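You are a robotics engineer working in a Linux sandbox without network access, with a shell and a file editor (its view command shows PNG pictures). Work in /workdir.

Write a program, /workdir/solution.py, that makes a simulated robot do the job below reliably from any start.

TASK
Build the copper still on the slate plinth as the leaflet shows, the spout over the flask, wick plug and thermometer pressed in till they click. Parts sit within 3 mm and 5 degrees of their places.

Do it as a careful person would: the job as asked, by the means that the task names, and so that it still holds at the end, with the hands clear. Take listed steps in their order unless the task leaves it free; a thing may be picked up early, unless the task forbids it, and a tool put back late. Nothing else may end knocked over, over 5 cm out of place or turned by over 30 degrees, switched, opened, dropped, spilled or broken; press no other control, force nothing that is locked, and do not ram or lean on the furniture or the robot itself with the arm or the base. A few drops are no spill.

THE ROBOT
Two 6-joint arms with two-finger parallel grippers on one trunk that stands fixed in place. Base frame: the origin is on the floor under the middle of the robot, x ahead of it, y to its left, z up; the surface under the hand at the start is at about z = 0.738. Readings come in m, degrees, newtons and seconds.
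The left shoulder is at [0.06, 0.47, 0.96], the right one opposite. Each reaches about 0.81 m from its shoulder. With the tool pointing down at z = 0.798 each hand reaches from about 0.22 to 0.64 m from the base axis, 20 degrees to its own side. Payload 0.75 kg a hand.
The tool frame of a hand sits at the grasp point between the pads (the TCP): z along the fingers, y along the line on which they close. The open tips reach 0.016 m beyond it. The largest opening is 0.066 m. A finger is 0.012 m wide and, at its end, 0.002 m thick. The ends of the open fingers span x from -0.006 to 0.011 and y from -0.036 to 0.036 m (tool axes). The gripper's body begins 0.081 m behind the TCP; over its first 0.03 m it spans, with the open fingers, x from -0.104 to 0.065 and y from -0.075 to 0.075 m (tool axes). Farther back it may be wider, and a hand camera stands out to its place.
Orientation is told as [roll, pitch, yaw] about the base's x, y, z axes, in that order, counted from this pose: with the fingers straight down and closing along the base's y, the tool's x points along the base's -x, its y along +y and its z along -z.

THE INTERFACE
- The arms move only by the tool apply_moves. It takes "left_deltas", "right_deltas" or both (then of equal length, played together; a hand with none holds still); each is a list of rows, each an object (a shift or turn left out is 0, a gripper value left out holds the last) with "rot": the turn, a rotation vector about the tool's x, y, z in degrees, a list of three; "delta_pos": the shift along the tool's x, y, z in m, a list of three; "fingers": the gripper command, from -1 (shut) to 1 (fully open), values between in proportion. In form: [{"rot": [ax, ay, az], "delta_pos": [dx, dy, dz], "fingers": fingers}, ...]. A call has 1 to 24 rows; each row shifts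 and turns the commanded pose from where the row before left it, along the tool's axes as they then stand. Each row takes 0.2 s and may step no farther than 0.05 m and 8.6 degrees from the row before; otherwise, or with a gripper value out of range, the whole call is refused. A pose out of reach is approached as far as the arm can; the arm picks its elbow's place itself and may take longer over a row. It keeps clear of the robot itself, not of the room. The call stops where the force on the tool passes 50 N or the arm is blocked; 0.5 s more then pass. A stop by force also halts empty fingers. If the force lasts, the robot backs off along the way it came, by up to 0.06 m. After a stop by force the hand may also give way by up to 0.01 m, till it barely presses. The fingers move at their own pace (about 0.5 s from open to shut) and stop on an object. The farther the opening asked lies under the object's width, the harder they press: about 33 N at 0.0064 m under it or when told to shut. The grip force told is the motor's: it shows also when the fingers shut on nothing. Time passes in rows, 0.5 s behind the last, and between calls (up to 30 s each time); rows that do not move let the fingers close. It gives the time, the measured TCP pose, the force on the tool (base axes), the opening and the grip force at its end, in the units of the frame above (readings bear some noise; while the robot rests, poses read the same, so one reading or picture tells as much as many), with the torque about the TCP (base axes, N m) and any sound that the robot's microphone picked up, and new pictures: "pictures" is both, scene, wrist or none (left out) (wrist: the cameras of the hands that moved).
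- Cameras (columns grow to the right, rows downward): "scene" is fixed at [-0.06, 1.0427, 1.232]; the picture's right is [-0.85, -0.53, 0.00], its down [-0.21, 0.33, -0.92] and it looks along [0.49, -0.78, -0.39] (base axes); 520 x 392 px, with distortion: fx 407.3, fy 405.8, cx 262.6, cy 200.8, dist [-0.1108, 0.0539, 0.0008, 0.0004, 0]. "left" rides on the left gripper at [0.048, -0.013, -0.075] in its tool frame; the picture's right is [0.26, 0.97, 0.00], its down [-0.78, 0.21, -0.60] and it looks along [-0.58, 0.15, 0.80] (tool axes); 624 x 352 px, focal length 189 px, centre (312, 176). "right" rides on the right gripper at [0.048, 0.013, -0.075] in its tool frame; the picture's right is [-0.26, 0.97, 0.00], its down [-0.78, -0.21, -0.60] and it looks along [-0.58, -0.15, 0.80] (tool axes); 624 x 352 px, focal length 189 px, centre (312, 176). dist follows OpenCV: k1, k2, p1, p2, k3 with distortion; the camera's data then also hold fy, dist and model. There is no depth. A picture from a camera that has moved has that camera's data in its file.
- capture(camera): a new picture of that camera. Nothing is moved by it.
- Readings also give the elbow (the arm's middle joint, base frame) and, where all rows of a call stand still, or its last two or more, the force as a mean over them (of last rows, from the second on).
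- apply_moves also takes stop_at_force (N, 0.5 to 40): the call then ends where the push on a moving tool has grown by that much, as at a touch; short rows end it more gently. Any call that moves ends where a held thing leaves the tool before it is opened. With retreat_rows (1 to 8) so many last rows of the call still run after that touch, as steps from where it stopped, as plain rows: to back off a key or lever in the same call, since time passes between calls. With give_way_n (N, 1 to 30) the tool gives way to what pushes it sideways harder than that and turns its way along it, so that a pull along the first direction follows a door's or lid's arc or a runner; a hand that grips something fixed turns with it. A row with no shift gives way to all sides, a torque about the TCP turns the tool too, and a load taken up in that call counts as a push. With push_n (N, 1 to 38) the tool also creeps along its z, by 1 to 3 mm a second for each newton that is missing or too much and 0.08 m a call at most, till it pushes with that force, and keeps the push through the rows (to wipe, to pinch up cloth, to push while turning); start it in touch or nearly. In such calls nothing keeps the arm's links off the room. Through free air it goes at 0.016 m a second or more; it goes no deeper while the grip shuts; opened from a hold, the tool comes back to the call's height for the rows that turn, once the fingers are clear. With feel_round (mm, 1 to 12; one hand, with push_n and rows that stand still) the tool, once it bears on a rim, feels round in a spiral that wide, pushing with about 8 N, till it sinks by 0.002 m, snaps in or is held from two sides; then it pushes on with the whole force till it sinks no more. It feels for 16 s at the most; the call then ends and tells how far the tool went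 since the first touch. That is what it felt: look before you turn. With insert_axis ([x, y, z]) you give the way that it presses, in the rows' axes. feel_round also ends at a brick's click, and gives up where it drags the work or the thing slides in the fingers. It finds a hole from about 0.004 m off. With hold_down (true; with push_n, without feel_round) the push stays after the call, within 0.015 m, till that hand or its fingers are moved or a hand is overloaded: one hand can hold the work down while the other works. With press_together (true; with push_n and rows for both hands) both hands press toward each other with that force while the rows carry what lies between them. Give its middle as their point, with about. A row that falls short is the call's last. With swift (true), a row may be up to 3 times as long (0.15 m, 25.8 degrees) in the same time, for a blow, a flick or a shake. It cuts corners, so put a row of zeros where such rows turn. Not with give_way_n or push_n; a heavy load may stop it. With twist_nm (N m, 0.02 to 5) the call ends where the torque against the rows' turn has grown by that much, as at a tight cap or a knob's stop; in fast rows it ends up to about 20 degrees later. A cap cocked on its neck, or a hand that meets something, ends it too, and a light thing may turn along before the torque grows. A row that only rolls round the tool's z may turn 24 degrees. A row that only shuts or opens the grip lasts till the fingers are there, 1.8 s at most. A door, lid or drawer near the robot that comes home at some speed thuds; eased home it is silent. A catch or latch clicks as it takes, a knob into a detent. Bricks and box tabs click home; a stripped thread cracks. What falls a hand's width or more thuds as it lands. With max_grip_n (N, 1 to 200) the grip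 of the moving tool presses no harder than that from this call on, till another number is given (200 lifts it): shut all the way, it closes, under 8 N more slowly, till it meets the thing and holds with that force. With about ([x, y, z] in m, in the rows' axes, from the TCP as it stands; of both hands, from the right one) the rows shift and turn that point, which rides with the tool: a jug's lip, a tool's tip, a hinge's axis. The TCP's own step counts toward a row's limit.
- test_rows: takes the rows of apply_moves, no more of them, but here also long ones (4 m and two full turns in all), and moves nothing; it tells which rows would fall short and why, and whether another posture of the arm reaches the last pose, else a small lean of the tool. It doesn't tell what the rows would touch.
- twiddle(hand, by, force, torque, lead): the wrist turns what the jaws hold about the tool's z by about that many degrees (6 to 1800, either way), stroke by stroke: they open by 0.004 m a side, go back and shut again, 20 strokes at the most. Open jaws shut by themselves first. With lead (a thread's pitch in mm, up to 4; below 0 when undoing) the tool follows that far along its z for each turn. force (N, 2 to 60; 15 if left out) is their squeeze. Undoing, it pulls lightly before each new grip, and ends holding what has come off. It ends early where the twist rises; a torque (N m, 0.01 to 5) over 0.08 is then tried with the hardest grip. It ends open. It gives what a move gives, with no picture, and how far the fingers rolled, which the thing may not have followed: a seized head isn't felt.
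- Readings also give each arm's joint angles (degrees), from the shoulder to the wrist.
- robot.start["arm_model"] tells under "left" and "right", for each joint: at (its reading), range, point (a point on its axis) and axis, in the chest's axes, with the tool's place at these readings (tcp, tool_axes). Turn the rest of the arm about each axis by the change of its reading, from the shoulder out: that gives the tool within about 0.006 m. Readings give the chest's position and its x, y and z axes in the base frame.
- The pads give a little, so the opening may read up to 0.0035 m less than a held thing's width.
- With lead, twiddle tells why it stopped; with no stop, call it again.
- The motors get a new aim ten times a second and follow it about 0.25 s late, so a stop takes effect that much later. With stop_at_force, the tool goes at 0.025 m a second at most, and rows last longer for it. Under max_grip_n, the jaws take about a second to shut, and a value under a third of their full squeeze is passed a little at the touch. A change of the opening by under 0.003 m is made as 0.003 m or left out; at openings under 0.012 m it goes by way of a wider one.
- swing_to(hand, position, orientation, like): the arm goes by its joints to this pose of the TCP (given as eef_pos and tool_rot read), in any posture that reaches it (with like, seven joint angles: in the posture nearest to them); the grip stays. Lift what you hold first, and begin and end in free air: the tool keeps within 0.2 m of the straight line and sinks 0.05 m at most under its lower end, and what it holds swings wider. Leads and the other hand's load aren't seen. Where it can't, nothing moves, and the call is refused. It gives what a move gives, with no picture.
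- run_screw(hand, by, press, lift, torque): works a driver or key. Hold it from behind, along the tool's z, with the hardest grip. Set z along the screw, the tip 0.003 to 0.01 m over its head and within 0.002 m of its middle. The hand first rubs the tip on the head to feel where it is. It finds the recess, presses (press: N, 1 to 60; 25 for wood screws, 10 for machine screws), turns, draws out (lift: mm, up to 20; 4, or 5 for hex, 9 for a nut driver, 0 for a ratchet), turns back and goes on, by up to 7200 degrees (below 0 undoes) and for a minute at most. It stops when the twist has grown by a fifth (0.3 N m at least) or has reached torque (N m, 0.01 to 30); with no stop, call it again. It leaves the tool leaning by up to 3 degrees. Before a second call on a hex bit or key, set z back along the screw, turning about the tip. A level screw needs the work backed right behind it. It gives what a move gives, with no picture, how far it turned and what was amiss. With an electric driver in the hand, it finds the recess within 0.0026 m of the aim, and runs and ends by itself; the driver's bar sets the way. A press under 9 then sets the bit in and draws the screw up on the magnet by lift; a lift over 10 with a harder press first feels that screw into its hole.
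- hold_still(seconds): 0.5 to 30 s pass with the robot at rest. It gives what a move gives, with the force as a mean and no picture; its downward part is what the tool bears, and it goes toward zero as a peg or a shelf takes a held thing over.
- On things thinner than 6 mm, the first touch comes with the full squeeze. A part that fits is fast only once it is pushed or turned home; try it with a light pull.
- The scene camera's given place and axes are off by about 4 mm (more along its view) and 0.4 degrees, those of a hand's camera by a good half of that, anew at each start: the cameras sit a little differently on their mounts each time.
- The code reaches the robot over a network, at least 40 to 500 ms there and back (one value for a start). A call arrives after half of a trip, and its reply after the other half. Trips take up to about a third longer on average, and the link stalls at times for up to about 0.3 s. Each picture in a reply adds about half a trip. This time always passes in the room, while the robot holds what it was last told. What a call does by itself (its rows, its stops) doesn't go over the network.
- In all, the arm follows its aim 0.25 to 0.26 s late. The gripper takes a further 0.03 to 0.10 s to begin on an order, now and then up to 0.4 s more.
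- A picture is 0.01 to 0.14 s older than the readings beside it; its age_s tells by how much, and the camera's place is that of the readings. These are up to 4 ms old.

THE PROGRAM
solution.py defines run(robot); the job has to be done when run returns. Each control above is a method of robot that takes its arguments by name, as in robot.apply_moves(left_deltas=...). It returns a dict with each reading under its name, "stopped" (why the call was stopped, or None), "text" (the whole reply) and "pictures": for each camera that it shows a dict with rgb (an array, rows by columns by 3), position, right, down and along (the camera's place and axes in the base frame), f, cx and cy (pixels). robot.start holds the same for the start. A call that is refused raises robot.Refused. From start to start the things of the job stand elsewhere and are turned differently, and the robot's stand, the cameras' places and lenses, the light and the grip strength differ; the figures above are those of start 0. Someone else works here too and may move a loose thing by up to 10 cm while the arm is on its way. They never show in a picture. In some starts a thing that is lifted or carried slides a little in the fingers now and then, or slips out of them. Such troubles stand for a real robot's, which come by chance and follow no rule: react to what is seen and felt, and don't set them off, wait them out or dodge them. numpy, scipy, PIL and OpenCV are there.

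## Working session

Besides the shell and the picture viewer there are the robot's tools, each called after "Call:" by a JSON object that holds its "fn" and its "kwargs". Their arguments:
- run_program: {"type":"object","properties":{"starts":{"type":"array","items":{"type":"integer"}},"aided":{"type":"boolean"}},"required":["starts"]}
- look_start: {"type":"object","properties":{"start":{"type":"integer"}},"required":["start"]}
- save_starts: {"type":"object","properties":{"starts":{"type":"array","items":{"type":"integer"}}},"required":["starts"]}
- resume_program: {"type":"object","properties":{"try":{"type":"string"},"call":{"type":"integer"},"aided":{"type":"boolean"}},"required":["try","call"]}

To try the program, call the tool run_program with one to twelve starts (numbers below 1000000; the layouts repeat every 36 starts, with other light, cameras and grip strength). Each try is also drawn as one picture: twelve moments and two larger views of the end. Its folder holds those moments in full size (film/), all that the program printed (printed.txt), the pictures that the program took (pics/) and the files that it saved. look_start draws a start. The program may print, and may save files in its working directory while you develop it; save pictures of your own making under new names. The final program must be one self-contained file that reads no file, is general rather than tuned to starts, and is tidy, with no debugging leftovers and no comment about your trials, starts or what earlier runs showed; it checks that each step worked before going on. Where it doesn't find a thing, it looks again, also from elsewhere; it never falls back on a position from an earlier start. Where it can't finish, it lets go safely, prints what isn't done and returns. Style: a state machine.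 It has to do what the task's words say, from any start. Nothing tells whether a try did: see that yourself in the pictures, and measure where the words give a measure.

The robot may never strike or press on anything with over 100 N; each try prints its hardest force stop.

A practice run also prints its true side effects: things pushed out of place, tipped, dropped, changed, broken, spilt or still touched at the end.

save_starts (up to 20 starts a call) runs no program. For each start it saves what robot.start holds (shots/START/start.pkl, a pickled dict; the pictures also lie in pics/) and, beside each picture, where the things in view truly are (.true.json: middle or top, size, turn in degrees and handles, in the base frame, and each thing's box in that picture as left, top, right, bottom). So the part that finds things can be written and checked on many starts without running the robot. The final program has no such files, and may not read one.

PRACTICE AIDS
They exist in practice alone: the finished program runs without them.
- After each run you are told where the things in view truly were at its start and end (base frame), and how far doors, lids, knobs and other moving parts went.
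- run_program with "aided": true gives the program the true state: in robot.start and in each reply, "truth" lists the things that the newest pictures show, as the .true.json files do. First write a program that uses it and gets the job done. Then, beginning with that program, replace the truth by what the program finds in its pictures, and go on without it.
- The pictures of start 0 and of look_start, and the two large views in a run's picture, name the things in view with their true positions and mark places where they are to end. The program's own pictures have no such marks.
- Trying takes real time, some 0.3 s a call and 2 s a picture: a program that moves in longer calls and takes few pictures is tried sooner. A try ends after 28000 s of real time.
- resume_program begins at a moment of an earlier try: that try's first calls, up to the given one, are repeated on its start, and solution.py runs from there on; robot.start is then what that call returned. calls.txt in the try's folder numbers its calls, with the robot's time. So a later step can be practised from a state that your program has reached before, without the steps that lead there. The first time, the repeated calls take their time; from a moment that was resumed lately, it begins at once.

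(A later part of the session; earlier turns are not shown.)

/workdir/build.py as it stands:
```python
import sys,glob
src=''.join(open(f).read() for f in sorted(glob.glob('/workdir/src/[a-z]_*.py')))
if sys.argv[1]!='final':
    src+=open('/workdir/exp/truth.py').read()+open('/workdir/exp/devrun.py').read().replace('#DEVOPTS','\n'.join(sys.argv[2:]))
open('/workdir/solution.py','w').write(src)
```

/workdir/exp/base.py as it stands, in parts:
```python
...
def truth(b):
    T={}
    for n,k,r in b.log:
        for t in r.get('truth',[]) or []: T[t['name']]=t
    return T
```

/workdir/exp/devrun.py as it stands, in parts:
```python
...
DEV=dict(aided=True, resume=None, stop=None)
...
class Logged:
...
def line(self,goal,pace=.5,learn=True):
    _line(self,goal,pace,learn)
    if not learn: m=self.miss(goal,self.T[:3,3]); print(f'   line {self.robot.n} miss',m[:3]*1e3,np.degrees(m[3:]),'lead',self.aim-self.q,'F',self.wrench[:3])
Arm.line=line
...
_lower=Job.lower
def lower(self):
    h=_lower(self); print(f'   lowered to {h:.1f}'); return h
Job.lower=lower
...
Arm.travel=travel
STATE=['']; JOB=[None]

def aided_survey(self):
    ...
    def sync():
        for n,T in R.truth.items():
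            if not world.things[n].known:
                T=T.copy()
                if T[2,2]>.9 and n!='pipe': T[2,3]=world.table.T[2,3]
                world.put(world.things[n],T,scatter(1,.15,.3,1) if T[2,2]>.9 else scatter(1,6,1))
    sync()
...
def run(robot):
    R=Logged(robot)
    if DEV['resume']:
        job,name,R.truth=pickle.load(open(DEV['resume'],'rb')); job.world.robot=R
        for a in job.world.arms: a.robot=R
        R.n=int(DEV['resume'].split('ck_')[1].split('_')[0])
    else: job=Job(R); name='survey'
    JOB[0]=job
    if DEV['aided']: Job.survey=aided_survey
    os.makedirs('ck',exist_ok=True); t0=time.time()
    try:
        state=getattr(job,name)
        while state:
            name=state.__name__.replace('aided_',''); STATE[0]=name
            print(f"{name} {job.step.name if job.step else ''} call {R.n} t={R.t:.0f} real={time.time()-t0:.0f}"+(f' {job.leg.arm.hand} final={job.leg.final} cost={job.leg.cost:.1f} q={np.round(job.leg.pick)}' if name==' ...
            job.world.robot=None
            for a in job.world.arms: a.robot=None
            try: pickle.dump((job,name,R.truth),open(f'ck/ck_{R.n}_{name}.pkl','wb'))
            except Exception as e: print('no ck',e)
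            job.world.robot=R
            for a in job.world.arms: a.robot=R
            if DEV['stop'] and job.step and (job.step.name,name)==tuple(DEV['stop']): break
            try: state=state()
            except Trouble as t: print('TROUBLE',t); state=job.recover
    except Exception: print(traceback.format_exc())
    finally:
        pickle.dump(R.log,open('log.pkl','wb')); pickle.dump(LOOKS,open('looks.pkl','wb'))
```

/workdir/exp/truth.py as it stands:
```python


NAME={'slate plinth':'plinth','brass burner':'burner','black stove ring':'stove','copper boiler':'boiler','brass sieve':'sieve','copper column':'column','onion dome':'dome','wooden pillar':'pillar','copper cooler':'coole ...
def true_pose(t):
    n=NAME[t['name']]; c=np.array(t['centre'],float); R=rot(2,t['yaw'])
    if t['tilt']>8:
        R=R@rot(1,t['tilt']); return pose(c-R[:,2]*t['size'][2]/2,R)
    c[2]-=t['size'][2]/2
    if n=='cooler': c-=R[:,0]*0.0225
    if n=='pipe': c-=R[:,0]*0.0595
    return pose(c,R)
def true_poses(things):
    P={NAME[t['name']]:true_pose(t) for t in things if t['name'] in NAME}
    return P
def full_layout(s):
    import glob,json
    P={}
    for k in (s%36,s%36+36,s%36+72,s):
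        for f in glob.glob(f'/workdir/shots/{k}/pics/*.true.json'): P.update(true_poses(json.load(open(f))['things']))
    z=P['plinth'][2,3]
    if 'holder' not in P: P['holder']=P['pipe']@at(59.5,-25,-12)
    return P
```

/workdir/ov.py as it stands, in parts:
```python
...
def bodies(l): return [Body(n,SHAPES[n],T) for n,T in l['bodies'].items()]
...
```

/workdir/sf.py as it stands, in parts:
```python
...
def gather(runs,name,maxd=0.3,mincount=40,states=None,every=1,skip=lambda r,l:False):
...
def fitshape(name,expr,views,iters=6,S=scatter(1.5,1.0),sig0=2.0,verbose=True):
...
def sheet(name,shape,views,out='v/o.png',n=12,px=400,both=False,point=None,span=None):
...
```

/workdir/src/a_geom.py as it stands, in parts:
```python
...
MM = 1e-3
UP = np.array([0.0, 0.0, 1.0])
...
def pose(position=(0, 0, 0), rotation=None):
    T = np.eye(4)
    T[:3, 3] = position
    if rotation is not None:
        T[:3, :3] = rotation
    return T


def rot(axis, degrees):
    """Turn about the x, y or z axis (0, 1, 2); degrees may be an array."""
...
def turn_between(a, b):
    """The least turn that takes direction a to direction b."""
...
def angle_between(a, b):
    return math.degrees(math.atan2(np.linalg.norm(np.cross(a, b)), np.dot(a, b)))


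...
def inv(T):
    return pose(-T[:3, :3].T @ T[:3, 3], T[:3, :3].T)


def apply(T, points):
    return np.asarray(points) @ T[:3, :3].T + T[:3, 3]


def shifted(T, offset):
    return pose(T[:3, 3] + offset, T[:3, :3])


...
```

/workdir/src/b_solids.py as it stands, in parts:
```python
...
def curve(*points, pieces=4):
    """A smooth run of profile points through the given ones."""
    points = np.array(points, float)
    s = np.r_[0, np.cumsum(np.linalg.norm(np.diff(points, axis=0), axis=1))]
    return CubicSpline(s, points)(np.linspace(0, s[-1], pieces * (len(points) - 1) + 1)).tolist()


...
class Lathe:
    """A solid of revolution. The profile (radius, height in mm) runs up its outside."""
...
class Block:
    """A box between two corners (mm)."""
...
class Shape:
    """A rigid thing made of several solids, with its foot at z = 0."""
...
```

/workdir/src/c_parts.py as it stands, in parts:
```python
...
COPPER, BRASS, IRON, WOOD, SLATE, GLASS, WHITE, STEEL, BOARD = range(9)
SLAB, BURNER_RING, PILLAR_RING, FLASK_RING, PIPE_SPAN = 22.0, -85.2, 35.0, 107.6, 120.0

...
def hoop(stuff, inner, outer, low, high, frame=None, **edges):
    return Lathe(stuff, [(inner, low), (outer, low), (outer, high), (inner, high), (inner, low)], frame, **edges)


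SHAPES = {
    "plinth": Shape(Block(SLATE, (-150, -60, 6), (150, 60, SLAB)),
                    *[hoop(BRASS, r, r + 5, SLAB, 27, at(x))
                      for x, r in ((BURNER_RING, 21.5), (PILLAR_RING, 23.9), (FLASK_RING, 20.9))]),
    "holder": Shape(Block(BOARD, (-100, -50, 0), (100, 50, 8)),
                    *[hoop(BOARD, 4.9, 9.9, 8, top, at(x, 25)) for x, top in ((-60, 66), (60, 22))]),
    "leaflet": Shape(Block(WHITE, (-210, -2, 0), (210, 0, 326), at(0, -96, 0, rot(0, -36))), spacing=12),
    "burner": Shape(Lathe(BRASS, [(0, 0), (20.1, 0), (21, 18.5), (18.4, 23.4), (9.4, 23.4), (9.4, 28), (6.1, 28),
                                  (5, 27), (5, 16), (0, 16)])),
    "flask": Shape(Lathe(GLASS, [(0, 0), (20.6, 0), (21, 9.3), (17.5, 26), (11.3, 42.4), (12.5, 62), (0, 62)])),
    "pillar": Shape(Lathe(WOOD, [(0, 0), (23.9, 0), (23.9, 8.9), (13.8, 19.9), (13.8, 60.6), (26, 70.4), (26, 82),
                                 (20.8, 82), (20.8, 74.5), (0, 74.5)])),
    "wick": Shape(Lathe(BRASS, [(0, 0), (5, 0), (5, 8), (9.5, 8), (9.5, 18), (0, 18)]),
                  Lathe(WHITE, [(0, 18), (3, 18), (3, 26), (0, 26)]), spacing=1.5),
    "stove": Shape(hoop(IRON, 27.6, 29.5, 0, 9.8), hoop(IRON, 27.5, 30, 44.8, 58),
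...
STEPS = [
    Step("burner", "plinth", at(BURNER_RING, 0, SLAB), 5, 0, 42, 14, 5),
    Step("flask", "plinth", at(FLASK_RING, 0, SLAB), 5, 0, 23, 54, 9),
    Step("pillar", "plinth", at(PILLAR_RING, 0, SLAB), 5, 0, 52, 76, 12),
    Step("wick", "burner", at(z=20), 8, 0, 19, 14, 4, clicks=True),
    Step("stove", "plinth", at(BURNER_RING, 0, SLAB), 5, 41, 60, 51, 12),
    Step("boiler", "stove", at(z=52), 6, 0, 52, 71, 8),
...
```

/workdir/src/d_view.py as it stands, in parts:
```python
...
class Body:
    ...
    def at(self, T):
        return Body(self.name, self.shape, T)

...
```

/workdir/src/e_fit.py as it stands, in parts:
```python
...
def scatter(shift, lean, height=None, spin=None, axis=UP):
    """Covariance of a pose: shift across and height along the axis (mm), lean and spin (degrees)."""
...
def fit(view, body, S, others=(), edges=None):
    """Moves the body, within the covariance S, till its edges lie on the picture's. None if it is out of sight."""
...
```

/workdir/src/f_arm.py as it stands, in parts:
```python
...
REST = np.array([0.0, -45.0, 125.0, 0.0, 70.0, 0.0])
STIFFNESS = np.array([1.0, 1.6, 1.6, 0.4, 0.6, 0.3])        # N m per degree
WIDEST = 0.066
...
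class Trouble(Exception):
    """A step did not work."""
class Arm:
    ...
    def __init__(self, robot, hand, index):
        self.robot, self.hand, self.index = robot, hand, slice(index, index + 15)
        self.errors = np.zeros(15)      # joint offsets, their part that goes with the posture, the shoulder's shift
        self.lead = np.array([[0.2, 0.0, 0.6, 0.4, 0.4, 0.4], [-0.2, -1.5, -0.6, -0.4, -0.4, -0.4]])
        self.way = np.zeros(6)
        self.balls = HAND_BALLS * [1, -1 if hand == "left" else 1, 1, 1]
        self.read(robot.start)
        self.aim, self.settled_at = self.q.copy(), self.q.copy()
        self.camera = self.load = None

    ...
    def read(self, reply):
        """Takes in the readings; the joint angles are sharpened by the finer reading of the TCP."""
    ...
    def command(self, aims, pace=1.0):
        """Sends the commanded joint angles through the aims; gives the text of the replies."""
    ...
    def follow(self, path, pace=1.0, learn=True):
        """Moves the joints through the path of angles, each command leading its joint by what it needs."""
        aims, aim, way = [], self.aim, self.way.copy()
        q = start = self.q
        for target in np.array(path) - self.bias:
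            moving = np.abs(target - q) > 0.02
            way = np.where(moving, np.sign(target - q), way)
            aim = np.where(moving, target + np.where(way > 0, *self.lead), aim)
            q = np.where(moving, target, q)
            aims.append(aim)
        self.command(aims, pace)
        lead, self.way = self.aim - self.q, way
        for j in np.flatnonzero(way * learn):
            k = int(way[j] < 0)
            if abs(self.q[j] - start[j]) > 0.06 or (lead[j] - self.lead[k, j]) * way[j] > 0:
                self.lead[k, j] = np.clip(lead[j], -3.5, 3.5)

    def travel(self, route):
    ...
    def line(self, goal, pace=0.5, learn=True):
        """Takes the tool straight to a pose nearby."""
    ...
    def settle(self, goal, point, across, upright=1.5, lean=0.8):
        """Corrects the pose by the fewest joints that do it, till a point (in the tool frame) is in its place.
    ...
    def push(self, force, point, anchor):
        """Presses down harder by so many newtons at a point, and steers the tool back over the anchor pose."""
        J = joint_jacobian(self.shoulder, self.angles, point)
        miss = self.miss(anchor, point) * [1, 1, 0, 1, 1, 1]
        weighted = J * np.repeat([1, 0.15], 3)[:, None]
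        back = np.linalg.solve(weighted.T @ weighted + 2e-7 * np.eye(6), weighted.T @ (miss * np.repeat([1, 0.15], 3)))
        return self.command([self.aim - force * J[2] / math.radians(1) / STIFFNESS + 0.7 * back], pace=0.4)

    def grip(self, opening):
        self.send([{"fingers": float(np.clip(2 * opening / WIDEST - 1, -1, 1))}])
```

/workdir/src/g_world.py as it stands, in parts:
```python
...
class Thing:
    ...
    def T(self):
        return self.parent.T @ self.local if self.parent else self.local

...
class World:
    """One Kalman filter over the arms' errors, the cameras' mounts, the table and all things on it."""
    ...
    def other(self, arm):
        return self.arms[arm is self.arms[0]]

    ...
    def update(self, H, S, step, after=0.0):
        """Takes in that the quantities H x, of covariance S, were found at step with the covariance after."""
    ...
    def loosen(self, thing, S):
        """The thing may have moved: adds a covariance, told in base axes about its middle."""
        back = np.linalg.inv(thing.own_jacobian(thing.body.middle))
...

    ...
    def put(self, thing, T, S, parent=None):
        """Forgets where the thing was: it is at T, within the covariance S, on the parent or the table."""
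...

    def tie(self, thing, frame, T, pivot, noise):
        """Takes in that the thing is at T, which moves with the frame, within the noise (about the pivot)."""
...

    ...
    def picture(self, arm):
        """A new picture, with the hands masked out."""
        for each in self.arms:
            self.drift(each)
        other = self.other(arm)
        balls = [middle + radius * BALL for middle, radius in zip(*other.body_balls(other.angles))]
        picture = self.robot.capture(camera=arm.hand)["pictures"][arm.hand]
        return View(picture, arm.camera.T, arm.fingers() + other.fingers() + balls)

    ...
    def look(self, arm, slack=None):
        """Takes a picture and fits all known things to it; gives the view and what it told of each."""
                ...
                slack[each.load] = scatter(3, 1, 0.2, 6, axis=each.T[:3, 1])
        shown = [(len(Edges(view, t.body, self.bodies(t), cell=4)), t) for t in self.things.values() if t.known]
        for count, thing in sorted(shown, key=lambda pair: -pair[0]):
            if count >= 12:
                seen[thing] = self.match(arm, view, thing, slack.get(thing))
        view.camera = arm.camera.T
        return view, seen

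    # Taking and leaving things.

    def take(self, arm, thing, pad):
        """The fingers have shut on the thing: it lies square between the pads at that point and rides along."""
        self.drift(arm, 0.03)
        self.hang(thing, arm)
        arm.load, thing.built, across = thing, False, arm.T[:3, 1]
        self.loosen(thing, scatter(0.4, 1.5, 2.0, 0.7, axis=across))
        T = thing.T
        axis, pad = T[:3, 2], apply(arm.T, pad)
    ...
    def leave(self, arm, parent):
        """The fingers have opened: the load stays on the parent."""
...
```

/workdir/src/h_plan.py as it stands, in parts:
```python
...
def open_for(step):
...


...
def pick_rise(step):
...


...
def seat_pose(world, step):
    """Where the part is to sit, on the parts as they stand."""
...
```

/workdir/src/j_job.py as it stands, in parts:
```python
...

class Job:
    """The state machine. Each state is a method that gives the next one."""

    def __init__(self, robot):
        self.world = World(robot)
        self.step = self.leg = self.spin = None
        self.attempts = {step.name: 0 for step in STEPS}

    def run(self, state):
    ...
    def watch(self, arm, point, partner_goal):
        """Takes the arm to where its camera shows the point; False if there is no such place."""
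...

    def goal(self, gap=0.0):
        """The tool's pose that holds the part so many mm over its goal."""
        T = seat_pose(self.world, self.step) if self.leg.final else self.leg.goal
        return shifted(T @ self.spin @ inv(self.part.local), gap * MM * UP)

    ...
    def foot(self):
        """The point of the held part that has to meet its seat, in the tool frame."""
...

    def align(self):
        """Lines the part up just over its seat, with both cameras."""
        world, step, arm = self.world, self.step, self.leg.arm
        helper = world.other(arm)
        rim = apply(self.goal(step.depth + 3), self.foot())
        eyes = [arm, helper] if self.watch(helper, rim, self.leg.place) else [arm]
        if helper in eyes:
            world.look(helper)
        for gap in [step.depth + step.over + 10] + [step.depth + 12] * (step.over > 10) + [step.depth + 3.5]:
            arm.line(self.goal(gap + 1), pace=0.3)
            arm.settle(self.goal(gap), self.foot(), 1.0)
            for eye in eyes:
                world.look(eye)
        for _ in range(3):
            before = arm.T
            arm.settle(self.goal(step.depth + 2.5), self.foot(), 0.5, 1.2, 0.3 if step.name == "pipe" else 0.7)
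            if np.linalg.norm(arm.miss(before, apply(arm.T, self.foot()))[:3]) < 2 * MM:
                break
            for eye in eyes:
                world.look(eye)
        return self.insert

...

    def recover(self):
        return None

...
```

View /workdir/v/o.png

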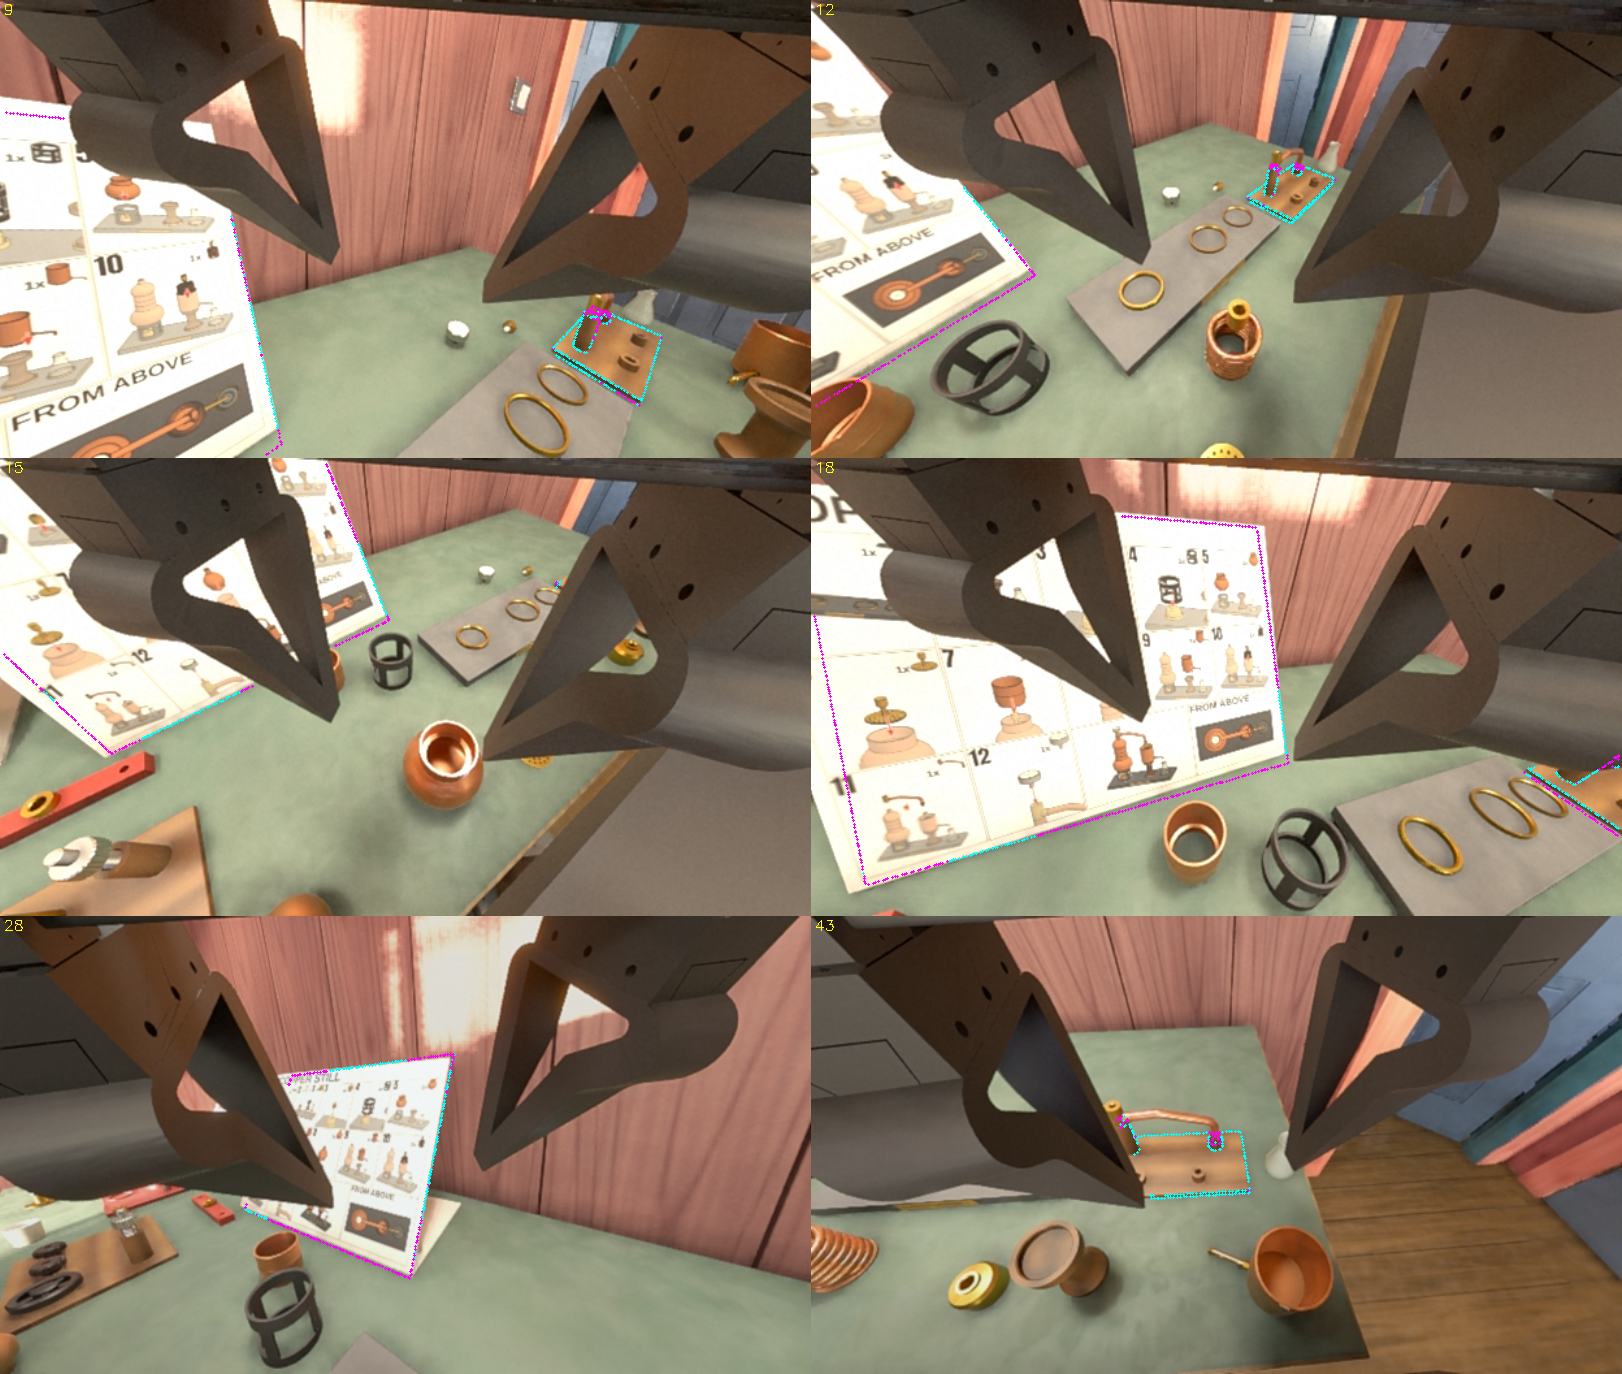

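```bash
cd /workdir && cat > s1.py <<'EOF'
from sf import *
V=gather(['013'],'leaflet',.7,60); print(len(V))
for lean,L in ((30,306),(33,316),(36,326),(39,340)):
    ex='''Shape(Block(WHITE,(-{w=210},-.2,0),({w},0,{l=%d}),at(0,-96,0,rot(0,-{a=%d}))),spacing=12)'''%(L,lean)
    s,p=fitshape('leaflet',ex,V[::3],5,S=scatter(10,.15,1,2),sig0=5)
V=gather(['013'],'holder',.3,60); print(len(V))
ex='''Shape(Block(BOARD,(-{a=100},-{b=50},0),({a},{b},{h=8})),*[hoop(BOARD,{ri=4.9},{ro=9.9},{h},top,at(x,y)) for x,y,top in (({x1=-60},{y1=25},{t1=66}),({x2=60},{y1},{t2=22}))],*[hoop(BOARD,ri,ro,{h},top,at(x,y)) for x,y,ri,ro,top in (({x3=-40},{y3=-25},{i3=6},{o3=11},{t3=18}),({x4=40},{y3},{i4=4},{o4=9},{t4=22}))])'''
s,p=fitshape('holder',ex,V,8,sig0=5); sheet('holder',s,V,n=8,both=True)
EOF
time python s1.py
```

```text
24
leaflet 0 8 support 0.804
leaflet 4 8 support 0.810
   w=212.99(0.65) l=310.41(0.85) a=30.63(0.23)
leaflet 0 8 support 0.726
leaflet 4 8 support 0.794
   w=207.17(0.67) l=311.69(0.93) a=30.97(0.30)
leaflet 0 8 support 0.622
leaflet 4 8 support 0.761
   w=205.60(0.61) l=321.42(0.87) a=31.23(0.30)
leaflet 0 8 support 0.601
leaflet 4 8 support 0.663
   w=205.00(0.73) l=335.00(0.94) a=34.00(0.31)
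22
holder 0 22 support 0.629
holder 7 22 support 0.760
   a=100.89(0.18) b=50.67(0.12) h=6.01(0.13) ri=5.32(0.79) ro=10.03(0.03) x1=-60.39(0.17) y1=25.50(0.11) t1=66.46(0.30) x2=60.42(0.15) t2=19.73(0.24) x3=-38.64(0.24) y3=-26.68(0.13) i3=6.46(0.24) o3=10.70(0.16) t3=14.51(0.40) x4=37.53(0.19) i4=4.27(0.16) o4=9.08(0.10) t4=19.64(0.29)
real	0m18.019s
user	0m17.553s
sys	0m0.596s
```

View /workdir/v/o.png

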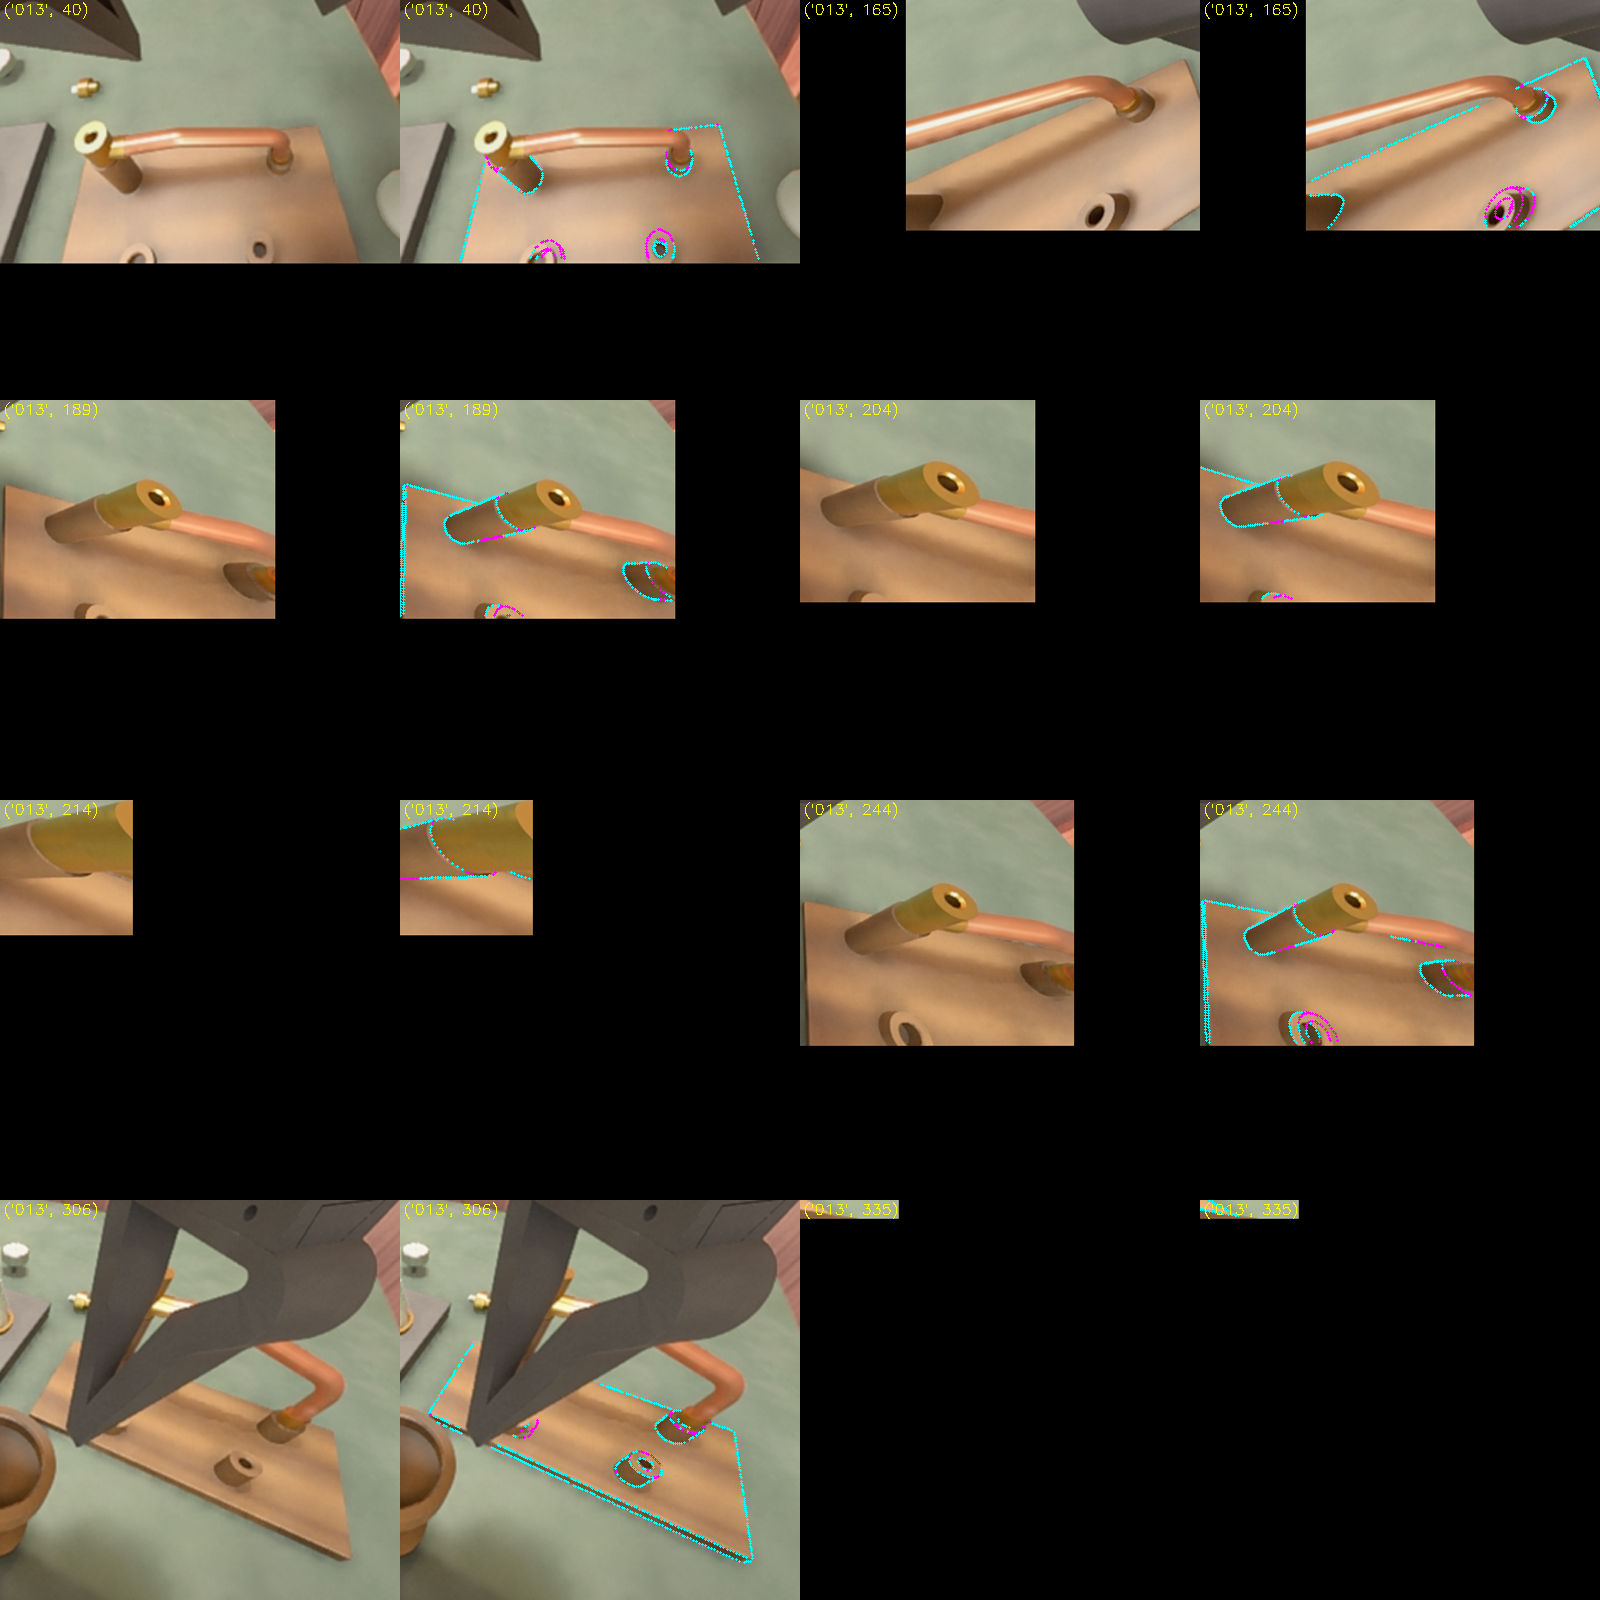

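```bash
cd /workdir && cat > s1.py <<'EOF'
from sf import *
V=gather(['013'],'holder',.3,60); print(len(V))
for x3 in (-45,-42):
  ex='''Shape(Block(BOARD,(-100,-50,{z0=1}),(100,50,8)),*[hoop(BOARD,5,10,8,top,at(x,y)) for x,y,top in ((-60,{y1=25},{t1=67}),(60,{y1},{t2=22}))],*[hoop(BOARD,ri,ro,8,top,at(x,y)) for x,y,ri,ro,top in (({x3=%d},{y3=-28},{i3=6},{o3=11},{t3=16}),({x4=37},{y3},{i4=4},{o4=9},{t4=22}))])'''%x3
  s,p=fitshape('holder',ex,V,8,sig0=5,S=scatter(2.5,1))
V=gather(['013'],'pillar',.25,60); print(len(V))
ex='''Shape(Lathe(WOOD,[(0,0),({r0=24},0),({r0},{z0=8.9}),({r1=13.8},{z1=19.9}),({r1},{z2=60.6}),(26,{z3=70.4}),(26,82),({r2=20.8},82),({r2},{z4=74.5}),(0,{z4})]))'''
s,p=fitshape('pillar',ex,V,8)
EOF
python s1.py
python - <<'EOF'
import re
def sub(f,a,b):
    s=open(f).read(); assert s.count(a)==1,(f,a,s.count(a)); open(f,'w').write(s.replace(a,b))
f='/workdir/src/c_parts.py'
sub(f,'22.0, -85.2, 35.0, 107.6, 120.0','20.0, -85.2, 35.2, 108.2, 120.0')
sub(f,'''Block(SLATE, (-150, -60, 6), (150, 60, SLAB)),
                    *[hoop(BRASS, r, r + 5, SLAB, 27, at(x))
                      for x, r in ((BURNER_RING, 21.5), (PILLAR_RING, 23.9), (FLASK_RING, 20.9))]),''',
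'''Block(SLATE, (-150, -59.8, 0.5), (150, 59.8, SLAB)),
                    *[hoop(BRASS, r, r + 3, SLAB, 25.7, at(x))
                      for x, r in ((BURNER_RING, 22.5), (PILLAR_RING, 25.3), (FLASK_RING, 22.3))]),''')
sub(f,'''*[hoop(BOARD, 4.9, 9.9, 8, top, at(x, 25)) for x, top in ((-60, 66), (60, 22))]),''',
'''*[hoop(BOARD, r - 5, r, 8, top, at(x, y))
                      for x, y, r, top in ((-60, 25, 10, 66), (60, 25, 10, 22), (-43, -27, 11, 16), (37, -27, 9, 22))]),''')
sub(f,'Block(WHITE, (-210, -2, 0), (210, 0, 326), at(0, -96, 0, rot(0, -36)))','Block(WHITE, (-210, 0, 0), (210, 0.4, 310), at(0, -96, 0, rot(0, -31)))')
sub(f,'''[(0, 0), (20.1, 0), (21, 18.5), (18.4, 23.4), (9.4, 23.4), (9.4, 28), (6.1, 28),
                                  (5, 27), (5, 16), (0, 16)]''','''[(0, 0), (20.2, 0), (21, 17.6), (18.3, 22.7), (9.5, 24.2), (9.5, 28), (7.2, 28),
                                  (5.8, 26.8), (5.8, 16), (0, 16)]''')
sub(f,'''[(0, 0), (20.6, 0), (21, 9.3), (17.5, 26), (11.3, 42.4), (12.5, 62), (0, 62)]''','''[(0, 0), *curve((20.3, 0), (21.1, 7), (20.8, 15), (16.2, 29), (11.8, 43), (11.3, 52),
                                               (12.4, 62)), (0, 62)]''')
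sub(f,'[(0, 0), (5, 0), (5, 8), (9.5, 8), (9.5, 18), (0, 18)]','[(0, 0), (4.9, 0), (5.8, 1.5), (5.8, 8.2), (9.5, 8.2), (9.5, 17.6), (0, 17.6)]')
sub(f,'[(0, 18), (3, 18), (3, 26), (0, 26)]','[(0, 17.6), (3, 17.6), (3, 26), (0, 26)]')
sub(f,'at(BURNER_RING, 0, SLAB), 5, 0, 42, 14, 5)','at(BURNER_RING, 0, SLAB), 7, 0, 42, 15, 4)')
sub(f,'SLAB), 5, 0, 23','SLAB), 7, 0, 23'); sub(f,'SLAB), 5, 0, 52','SLAB), 7, 0, 52'); sub(f,'SLAB), 5, 41,','SLAB), 7, 39,')
sub(f,'8, 0, 19, 14, 4','8, 0, 19, 13.5, 4')
f='/workdir/src/f_arm.py'
sub(f,'[1.0, 1.6, 1.6, 0.4, 0.6, 0.3]','[4.0, 6.0, 5.0, 1.3, 1.5, 1.0]')
sub(f,'''        q = start = self.q
        for target in np.array(path) - self.bias:
            moving = np.abs(target - q) > 0.02
            way = np.where(moving, np.sign(target - q), way)
            aim = np.where(moving, target + np.where(way > 0, *self.lead), aim)
            q = np.where(moving, target, q)
            aims.append(aim)
        self.command(aims, pace)
        lead, self.way = self.aim - self.q, way
        for j in np.flatnonzero(way * learn):
            k = int(way[j] < 0)
            if abs(self.q[j] - start[j]) > 0.06 or (lead[j] - self.lead[k, j]) * way[j] > 0:
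                self.lead[k, j] = np.clip(lead[j], -3.5, 3.5)
''','''        q = self.came_from = self.q
        for target in np.array(path) - self.bias:
            moving = np.abs(target - q) > 0.02
            turning = moving & (np.sign(target - q) != way)
            way = np.where(moving, np.sign(target - q), way)
            lead = np.where(way > 0, *self.lead)
            if turning.any():
                aims.append(np.where(turning, q + lead, aim))
            aim, q = np.where(moving, target + lead, aim), np.where(moving, target, q)
            aims.append(aim)
        self.command(aims, pace)
        self.way = way
        if learn:
            self.learn()

    def learn(self):
        """Notes by how much the joints trail their command after a move through free air."""
        lead = self.aim - self.q
        for j in np.flatnonzero(self.way):
            k = int(self.way[j] < 0)
            if abs(self.q[j] - self.came_from[j]) > 0.06 or (lead[j] - self.lead[k, j]) * self.way[j] > 0:
                self.lead[k, j] = np.clip(lead[j], -3.5, 3.5)
''')
sub(f,'''        self.aim, self.settled_at = self.q.copy(), self.q.copy()
''','''        self.aim = self.came_from = self.settled_at = self.q
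''')
f='/workdir/src/g_world.py'
sub(f,'''        for each in self.arms:
            if each.load:
                self.loosen(each.load, scatter(0.2, 0.25))
                slack[each.load] = scatter(3, 1, 0.2, 6, axis=each.T[:3, 1])
''','''        if arm.load:
            self.loosen(arm.load, scatter(0.2, 0.25))
            slack[arm.load] = scatter(3, 1, 0.2, 6, axis=arm.T[:3, 1])
''')
sub(f,'''    # Taking and leaving things.
''','''    def stray(self, thing, views):
        """A pose of the thing that the views bear out clearly better than the known one, if there is one."""
        body, others = thing.body, self.bodies(thing)

        def merit(candidate):
            return sum(m.merit for m in (fit(view, candidate, scatter(0.7, 0.5), others) for view in views) if m)

        moved = [m.body for m in (fit(view, body, scatter(4, 6), others) for view in views) if m]
        best = max(moved, key=merit, default=body)
        return best.T if merit(best) > merit(body) + 0.09 * len(views) else None

    # Taking and leaving things.
''')
f='/workdir/src/j_job.py'
s=open(f).read()
a=s.index('    def align(self):'); b=s.index('    def recover(self):')
s=s[:a]+'''    def offset(self):
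        """Where the foot of the held part is, from its goal (mm)."""
        arm = self.leg.arm
        return -arm.miss(self.goal(), apply(arm.T, self.foot()))[:3] / MM

    def look_with_all(self):
        for eye in self.eyes:
            self.world.look(eye)

    def align(self):
        """Brings the part down close to its seat, with both cameras on it."""
        world, step, arm = self.world, self.step, self.leg.arm
        helper = world.other(arm)
        rim = apply(self.goal(step.depth + 3), self.foot())
        self.eyes, self.misses = [arm], []
        if self.watch(helper, rim, self.leg.place):
            self.eyes.append(helper)
            world.look(helper)
        for gap in [step.depth + step.over + 9] + [step.depth + 9] * (step.over > 10):
            arm.line(self.goal(gap), pace=0.3)
            arm.settle(self.goal(gap), self.foot(), 1.2, 2.5)
            self.look_with_all()
        return self.insert

    def lower(self, aside=(0, 0)):
        """Lowers the held part till it bears on something; gives how far over its goal it then is (mm)."""
        arm, behind, target = self.leg.arm, 0.0, self.offset()[2]
        while behind < 4 and target > -12:
            target -= 2.0 if behind > 1.5 else 7.0 if 9 < target < self.step.depth - 5 else 3.2
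            arm.line(self.goal(target, aside), pace=0.15, learn=False)
            behind = self.offset()[2] - target
            if behind < 1.2:
                arm.learn()
        return target + behind

    def insert(self):
        """Lines the part up just over its seat and lowers it; after a miss it tries a little to the side."""
        step, arm = self.step, self.leg.arm
        aside, lean = next_try(self.misses), 0.3 if step.name == "pipe" else 0.7
        arm.line(self.goal(step.depth + 3.5, aside), pace=0.2)
        self.look_with_all()
        arm.settle(self.goal(step.depth + 2.5, aside), self.foot(), 0.5, 1.2, lean)
        if self.lower(aside) < (step.depth - 2.0 if step.clicks else 0.5 * step.depth):
            return self.press if step.clicks else self.release
        self.misses.append(self.offset()[:2])
        arm.line(self.goal(max(self.offset()[2], step.depth) + 7, aside), pace=0.3)
        if len(self.misses) > 9:
            raise Trouble(f"the {step.name} does not go in")
        return self.insert

    def press(self):
        """Presses the held part down till it clicks."""
        arm = self.leg.arm
        anchor, start = arm.T, arm.wrench[2]
        for _ in range(16):
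            if "click" in arm.push(4.0, apply(arm.T, self.foot()), anchor) or arm.wrench[2] - start > 32:
                break
        return self.release

    def set_down(self):
        """Puts the part on the table, to grip it anew."""
        arm = self.leg.arm
        arm.line(self.goal(6), pace=0.3)
        arm.settle(self.goal(4), self.foot(), 2.0)
        self.lower()
        self.eyes = [arm]
        return self.release

    def release(self):
        """Lets go and draws the fingers up."""
        world, step, part, arm = self.world, self.step, self.part, self.leg.arm
        arm.command([arm.q + arm.lead.mean(0)], pace=0.3)
        arm.grip(open_for(step))
        world.leave(arm, world.things[step.base] if self.leg.final else world.table)
        world.loosen(part, scatter(0.8, 1.5, 2.0, 0.5))
        if self.leg.final:
            seat = seat_pose(world, step)
            upright = turn_between(part.T[:3, 2], seat[:3, 2]) @ part.T[:3, :3]
            world.tie(part, part.parent, pose(seat[:3, 3], upright), seat[:3, 3], scatter(0.8, 0.3, 0.4, 100))
        arm.line(shifted(arm.T, pick_rise(step) * UP), pace=0.3)
        return self.check

    def check(self):
        """Sees that the part sits as it should."""
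        world, step, part = self.world, self.step, self.part
        looks = [world.look(eye) for eye in self.eyes]
        moved = world.stray(part, [view for view, _ in looks])
        if moved is not None:
            world.put(part, moved, scatter(1.5, 1.5), part.parent)
        if self.leg.final:
            seat = seat_pose(world, step)
            part.built = (np.linalg.norm(part.T[:3, 3] - seat[:3, 3]) < 3 * MM and angle_between(part.T[:3, 2], UP) < 4
                          and not (step.keyed and angle_between(part.T[:3, 0], seat[:3, 0]) > 3.5))
        return self.choose

'''+s[b:]
s=s.replace('''    def goal(self, gap=0.0):
        """The tool's pose that holds the part so many mm over its goal."""''','''    def goal(self, gap=0.0, aside=(0, 0)):
        """The tool's pose that holds the part so many mm over and beside its goal."""''').replace("inv(self.part.local), gap * MM * UP)","inv(self.part.local), np.r_[aside, gap] * MM)")
s=s.replace('''        self.step = self.leg = self.spin = None
''','''        self.step = self.leg = self.spin = None
        self.eyes, self.misses = [], []
''')
s=s.replace('''class Job:''','''def next_try(misses):
    """The offset (mm) at which a part most likely goes into its seat, after it bore on the rim at the misses."""
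    spots = np.stack(np.meshgrid(*[np.linspace(-4, 4, 21)] * 2), -1).reshape(-1, 2)
    chance = np.exp(-0.5 * (spots ** 2).sum(1) / 1.1 ** 2) + 0.01
    for miss in misses:
        chance *= 1 - 0.85 * np.exp(-0.5 * ((spots - miss) ** 2).sum(1) / 0.9 ** 2)
    return spots[np.argmax(np.exp(-0.5 * cdist(spots, spots) ** 2 / 0.9 ** 2) @ chance)]


class Job:''')
open(f,'w').write(s)
sub('/workdir/exp/truth.py',"R=R@rot(1,t['tilt'])","R=R@rot(1,-t['tilt'])")
sub('/workdir/exp/truth.py',"    if n=='pipe': c-=","    if n=='leaflet': c+=R[:,0]*0\n    if n=='pipe': c-=")
EOF
python - <<'EOF'
import sys; sys.path.insert(0,'/workdir')
from ov import *
L=pickle.load(open('/workdir/runs/013_start18/looks.pkl','rb'))
for l in L:
    if l['n'] in (40,341): print([t for t in l['raw'] if t['name']=='wick plug'], l['bodies']['wick'][:3,2])
EOF
```

```text
22
holder 0 22 support 0.731
holder 7 22 support 0.799
   z0=2.07(0.13) y1=25.12(0.08) t1=67.71(0.27) t2=21.41(0.18) x3=-44.87(0.16) y3=-27.87(0.11) i3=5.95(0.15) o3=11.05(0.11) t3=19.31(0.26) x4=34.98(0.16) i4=3.71(0.09) o4=8.85(0.08) t4=23.70(0.23)
holder 0 22 support 0.722
holder 7 22 support 0.801
   z0=2.06(0.13) y1=25.11(0.08) t1=67.75(0.26) t2=21.40(0.18) x3=-44.86(0.16) y3=-27.87(0.11) i3=5.96(0.15) o3=11.05(0.11) t3=19.32(0.26) x4=34.98(0.16) i4=3.71(0.09) o4=8.85(0.08) t4=23.70(0.23)
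11
pillar 0 11 support 0.591
pillar 7 11 support 0.632
   r0=24.24(0.09) z0=8.32(0.24) r1=13.57(0.08) z1=20.03(0.44) z2=62.03(0.81) z3=70.19(0.09) r2=21.26(0.04) z4=73.43(0.09)
[{'name': 'wick plug', 'centre': [0.517, -0.262, 0.758], 'size': [0.019, 0.019, 0.026], 'yaw': -90.0, 'tilt': 90, 'foot_top_z': [0.748, 0.767]}] [-0.01 -1.   -0.1 ]
[{'name': 'wick plug', 'centre': [0.517, -0.262, 0.758], 'size': [0.019, 0.019, 0.026], 'yaw': -90.0, 'tilt': 90, 'foot_top_z': [0.748, 0.767]}] [ 0.03 -0.99 -0.13]
```

```bash
cd /workdir && cat > ed.py <<'EOF'
def sub(f,a,b):
    f=f if '/' in f else [g for g in __import__('glob').glob('/workdir/src/*.py') if g.split('/')[-1].startswith(f)][0]
    s=open(f).read(); assert s.count(a)==1,(f,a,s.count(a)); open(f,'w').write(s.replace(a,b))
def between(f,a,b,new):
    f=f if '/' in f else [g for g in __import__('glob').glob('/workdir/src/*.py') if g.split('/')[-1].startswith(f)][0]
    s=open(f).read(); assert s.count(a)==1,(f,a,s.count(a)); i=s.index(a); j=s.index(b,i+1) if b else len(s); open(f,'w').write(s[:i]+new+s[j:])
EOF
python - <<'EOF'
from ed import *
sub('c','(100, 50, 8)','(100, 50, 6)'); sub('c','r - 5, r, 8, top','r - 5, r, 6, top')
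sub('c','(60, 25, 10, 22), (-43, -27, 11, 16), (37, -27, 9, 22)','(60, 25, 10, 19.5), (-45, -28, 11, 17.3), (35, -28, 8.8, 21.7)')
sub('c','''[(0, 0), (23.9, 0), (23.9, 8.9), (13.8, 19.9), (13.8, 60.6), (26, 70.4), (26, 82),
                                 (20.8, 82), (20.8, 74.5), (0, 74.5)]''','''[(0, 0), (24.1, 0), (24.1, 8.4), (13.6, 20), (13.6, 61.5), (26, 70.2), (26, 82),
                                 (21.2, 82), (21.2, 73.8), (0, 73.8)]''')
f='/workdir/exp/devrun.py'
sub(f,'''    R=Logged(robot)
    if DEV['resume']:
        job,name,R.truth=pickle.load(open(DEV['resume'],'rb')); job.world.robot=R
''','''    R=Logged(robot)
    import sys,types; m=types.ModuleType(__name__); m.__dict__.update(globals()); sys.modules[__name__]=m
    if DEV['resume']:
        job,name,R.truth=pickle.load(open(DEV['resume'],'rb')); job.world.robot=R
        for n,t in job.world.things.items(): t.shape=SHAPES[n]
        if job.step: job.step=[s for s in STEPS if s.name==job.step.name][0]
''')
sub(f,'''            try: pickle.dump((job,name,R.truth),open(f'ck/ck_{R.n}_{name}.pkl','wb'))
            except Exception as e: print('no ck',e)
''','''            for t in job.world.things.values(): t.shape=None
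            try: pickle.dump((job,name,R.truth),open(f'ck/ck_{R.n}_{name}.pkl','wb'))
            except Exception as e: print('no ck',e)
            for n,t in job.world.things.items(): t.shape=SHAPES[n]
''')
sub(f,'''print(f'   line {self.robot.n} miss',m[:3]*1e3,np.degrees(m[3:]),'lead',self.aim-self.q,'F',self.wrench[:3])''','''print(f'   line {self.robot.n} at',JOB[0].offset(),f'behind {-m[2]*1e3:.1f}','F',self.wrench[:3])''')
sub(f,'''def lower(self):
    h=_lower(self);''','''def lower(self,*a):
    h=_lower(self,*a);''')
sub(f,'''STATE=['']''','''_stray=World.stray
def stray(self,thing,views):
    r=_stray(self,thing,views)
    if r is not None: print('   stray',(r[:3,3]-thing.T[:3,3])*1e3,angle_between(r[:3,2],thing.T[:3,2]))
    R=self.robot; st=JOB[0].step
    if st.name in R.fresh and st.base in R.truth: print('   true seat',(R.truth[st.name][:3,3]-R.truth[st.base][:3,3])@R.truth['plinth'][:3,:3]*1e3,'model',st.seat[:3,3]*1e3)
    return r
World.stray=stray
STATE=['']''')
sub(f,"scatter(1,.15,.3,1) if T[2,2]>.9 else","scatter(8,.15,.3,1) if n=='leaflet' else scatter(1,.15,.3,1) if T[2,2]>.9 else")
EOF
python build.py dev && python -c "import solution"
```

```text
(no output)
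```

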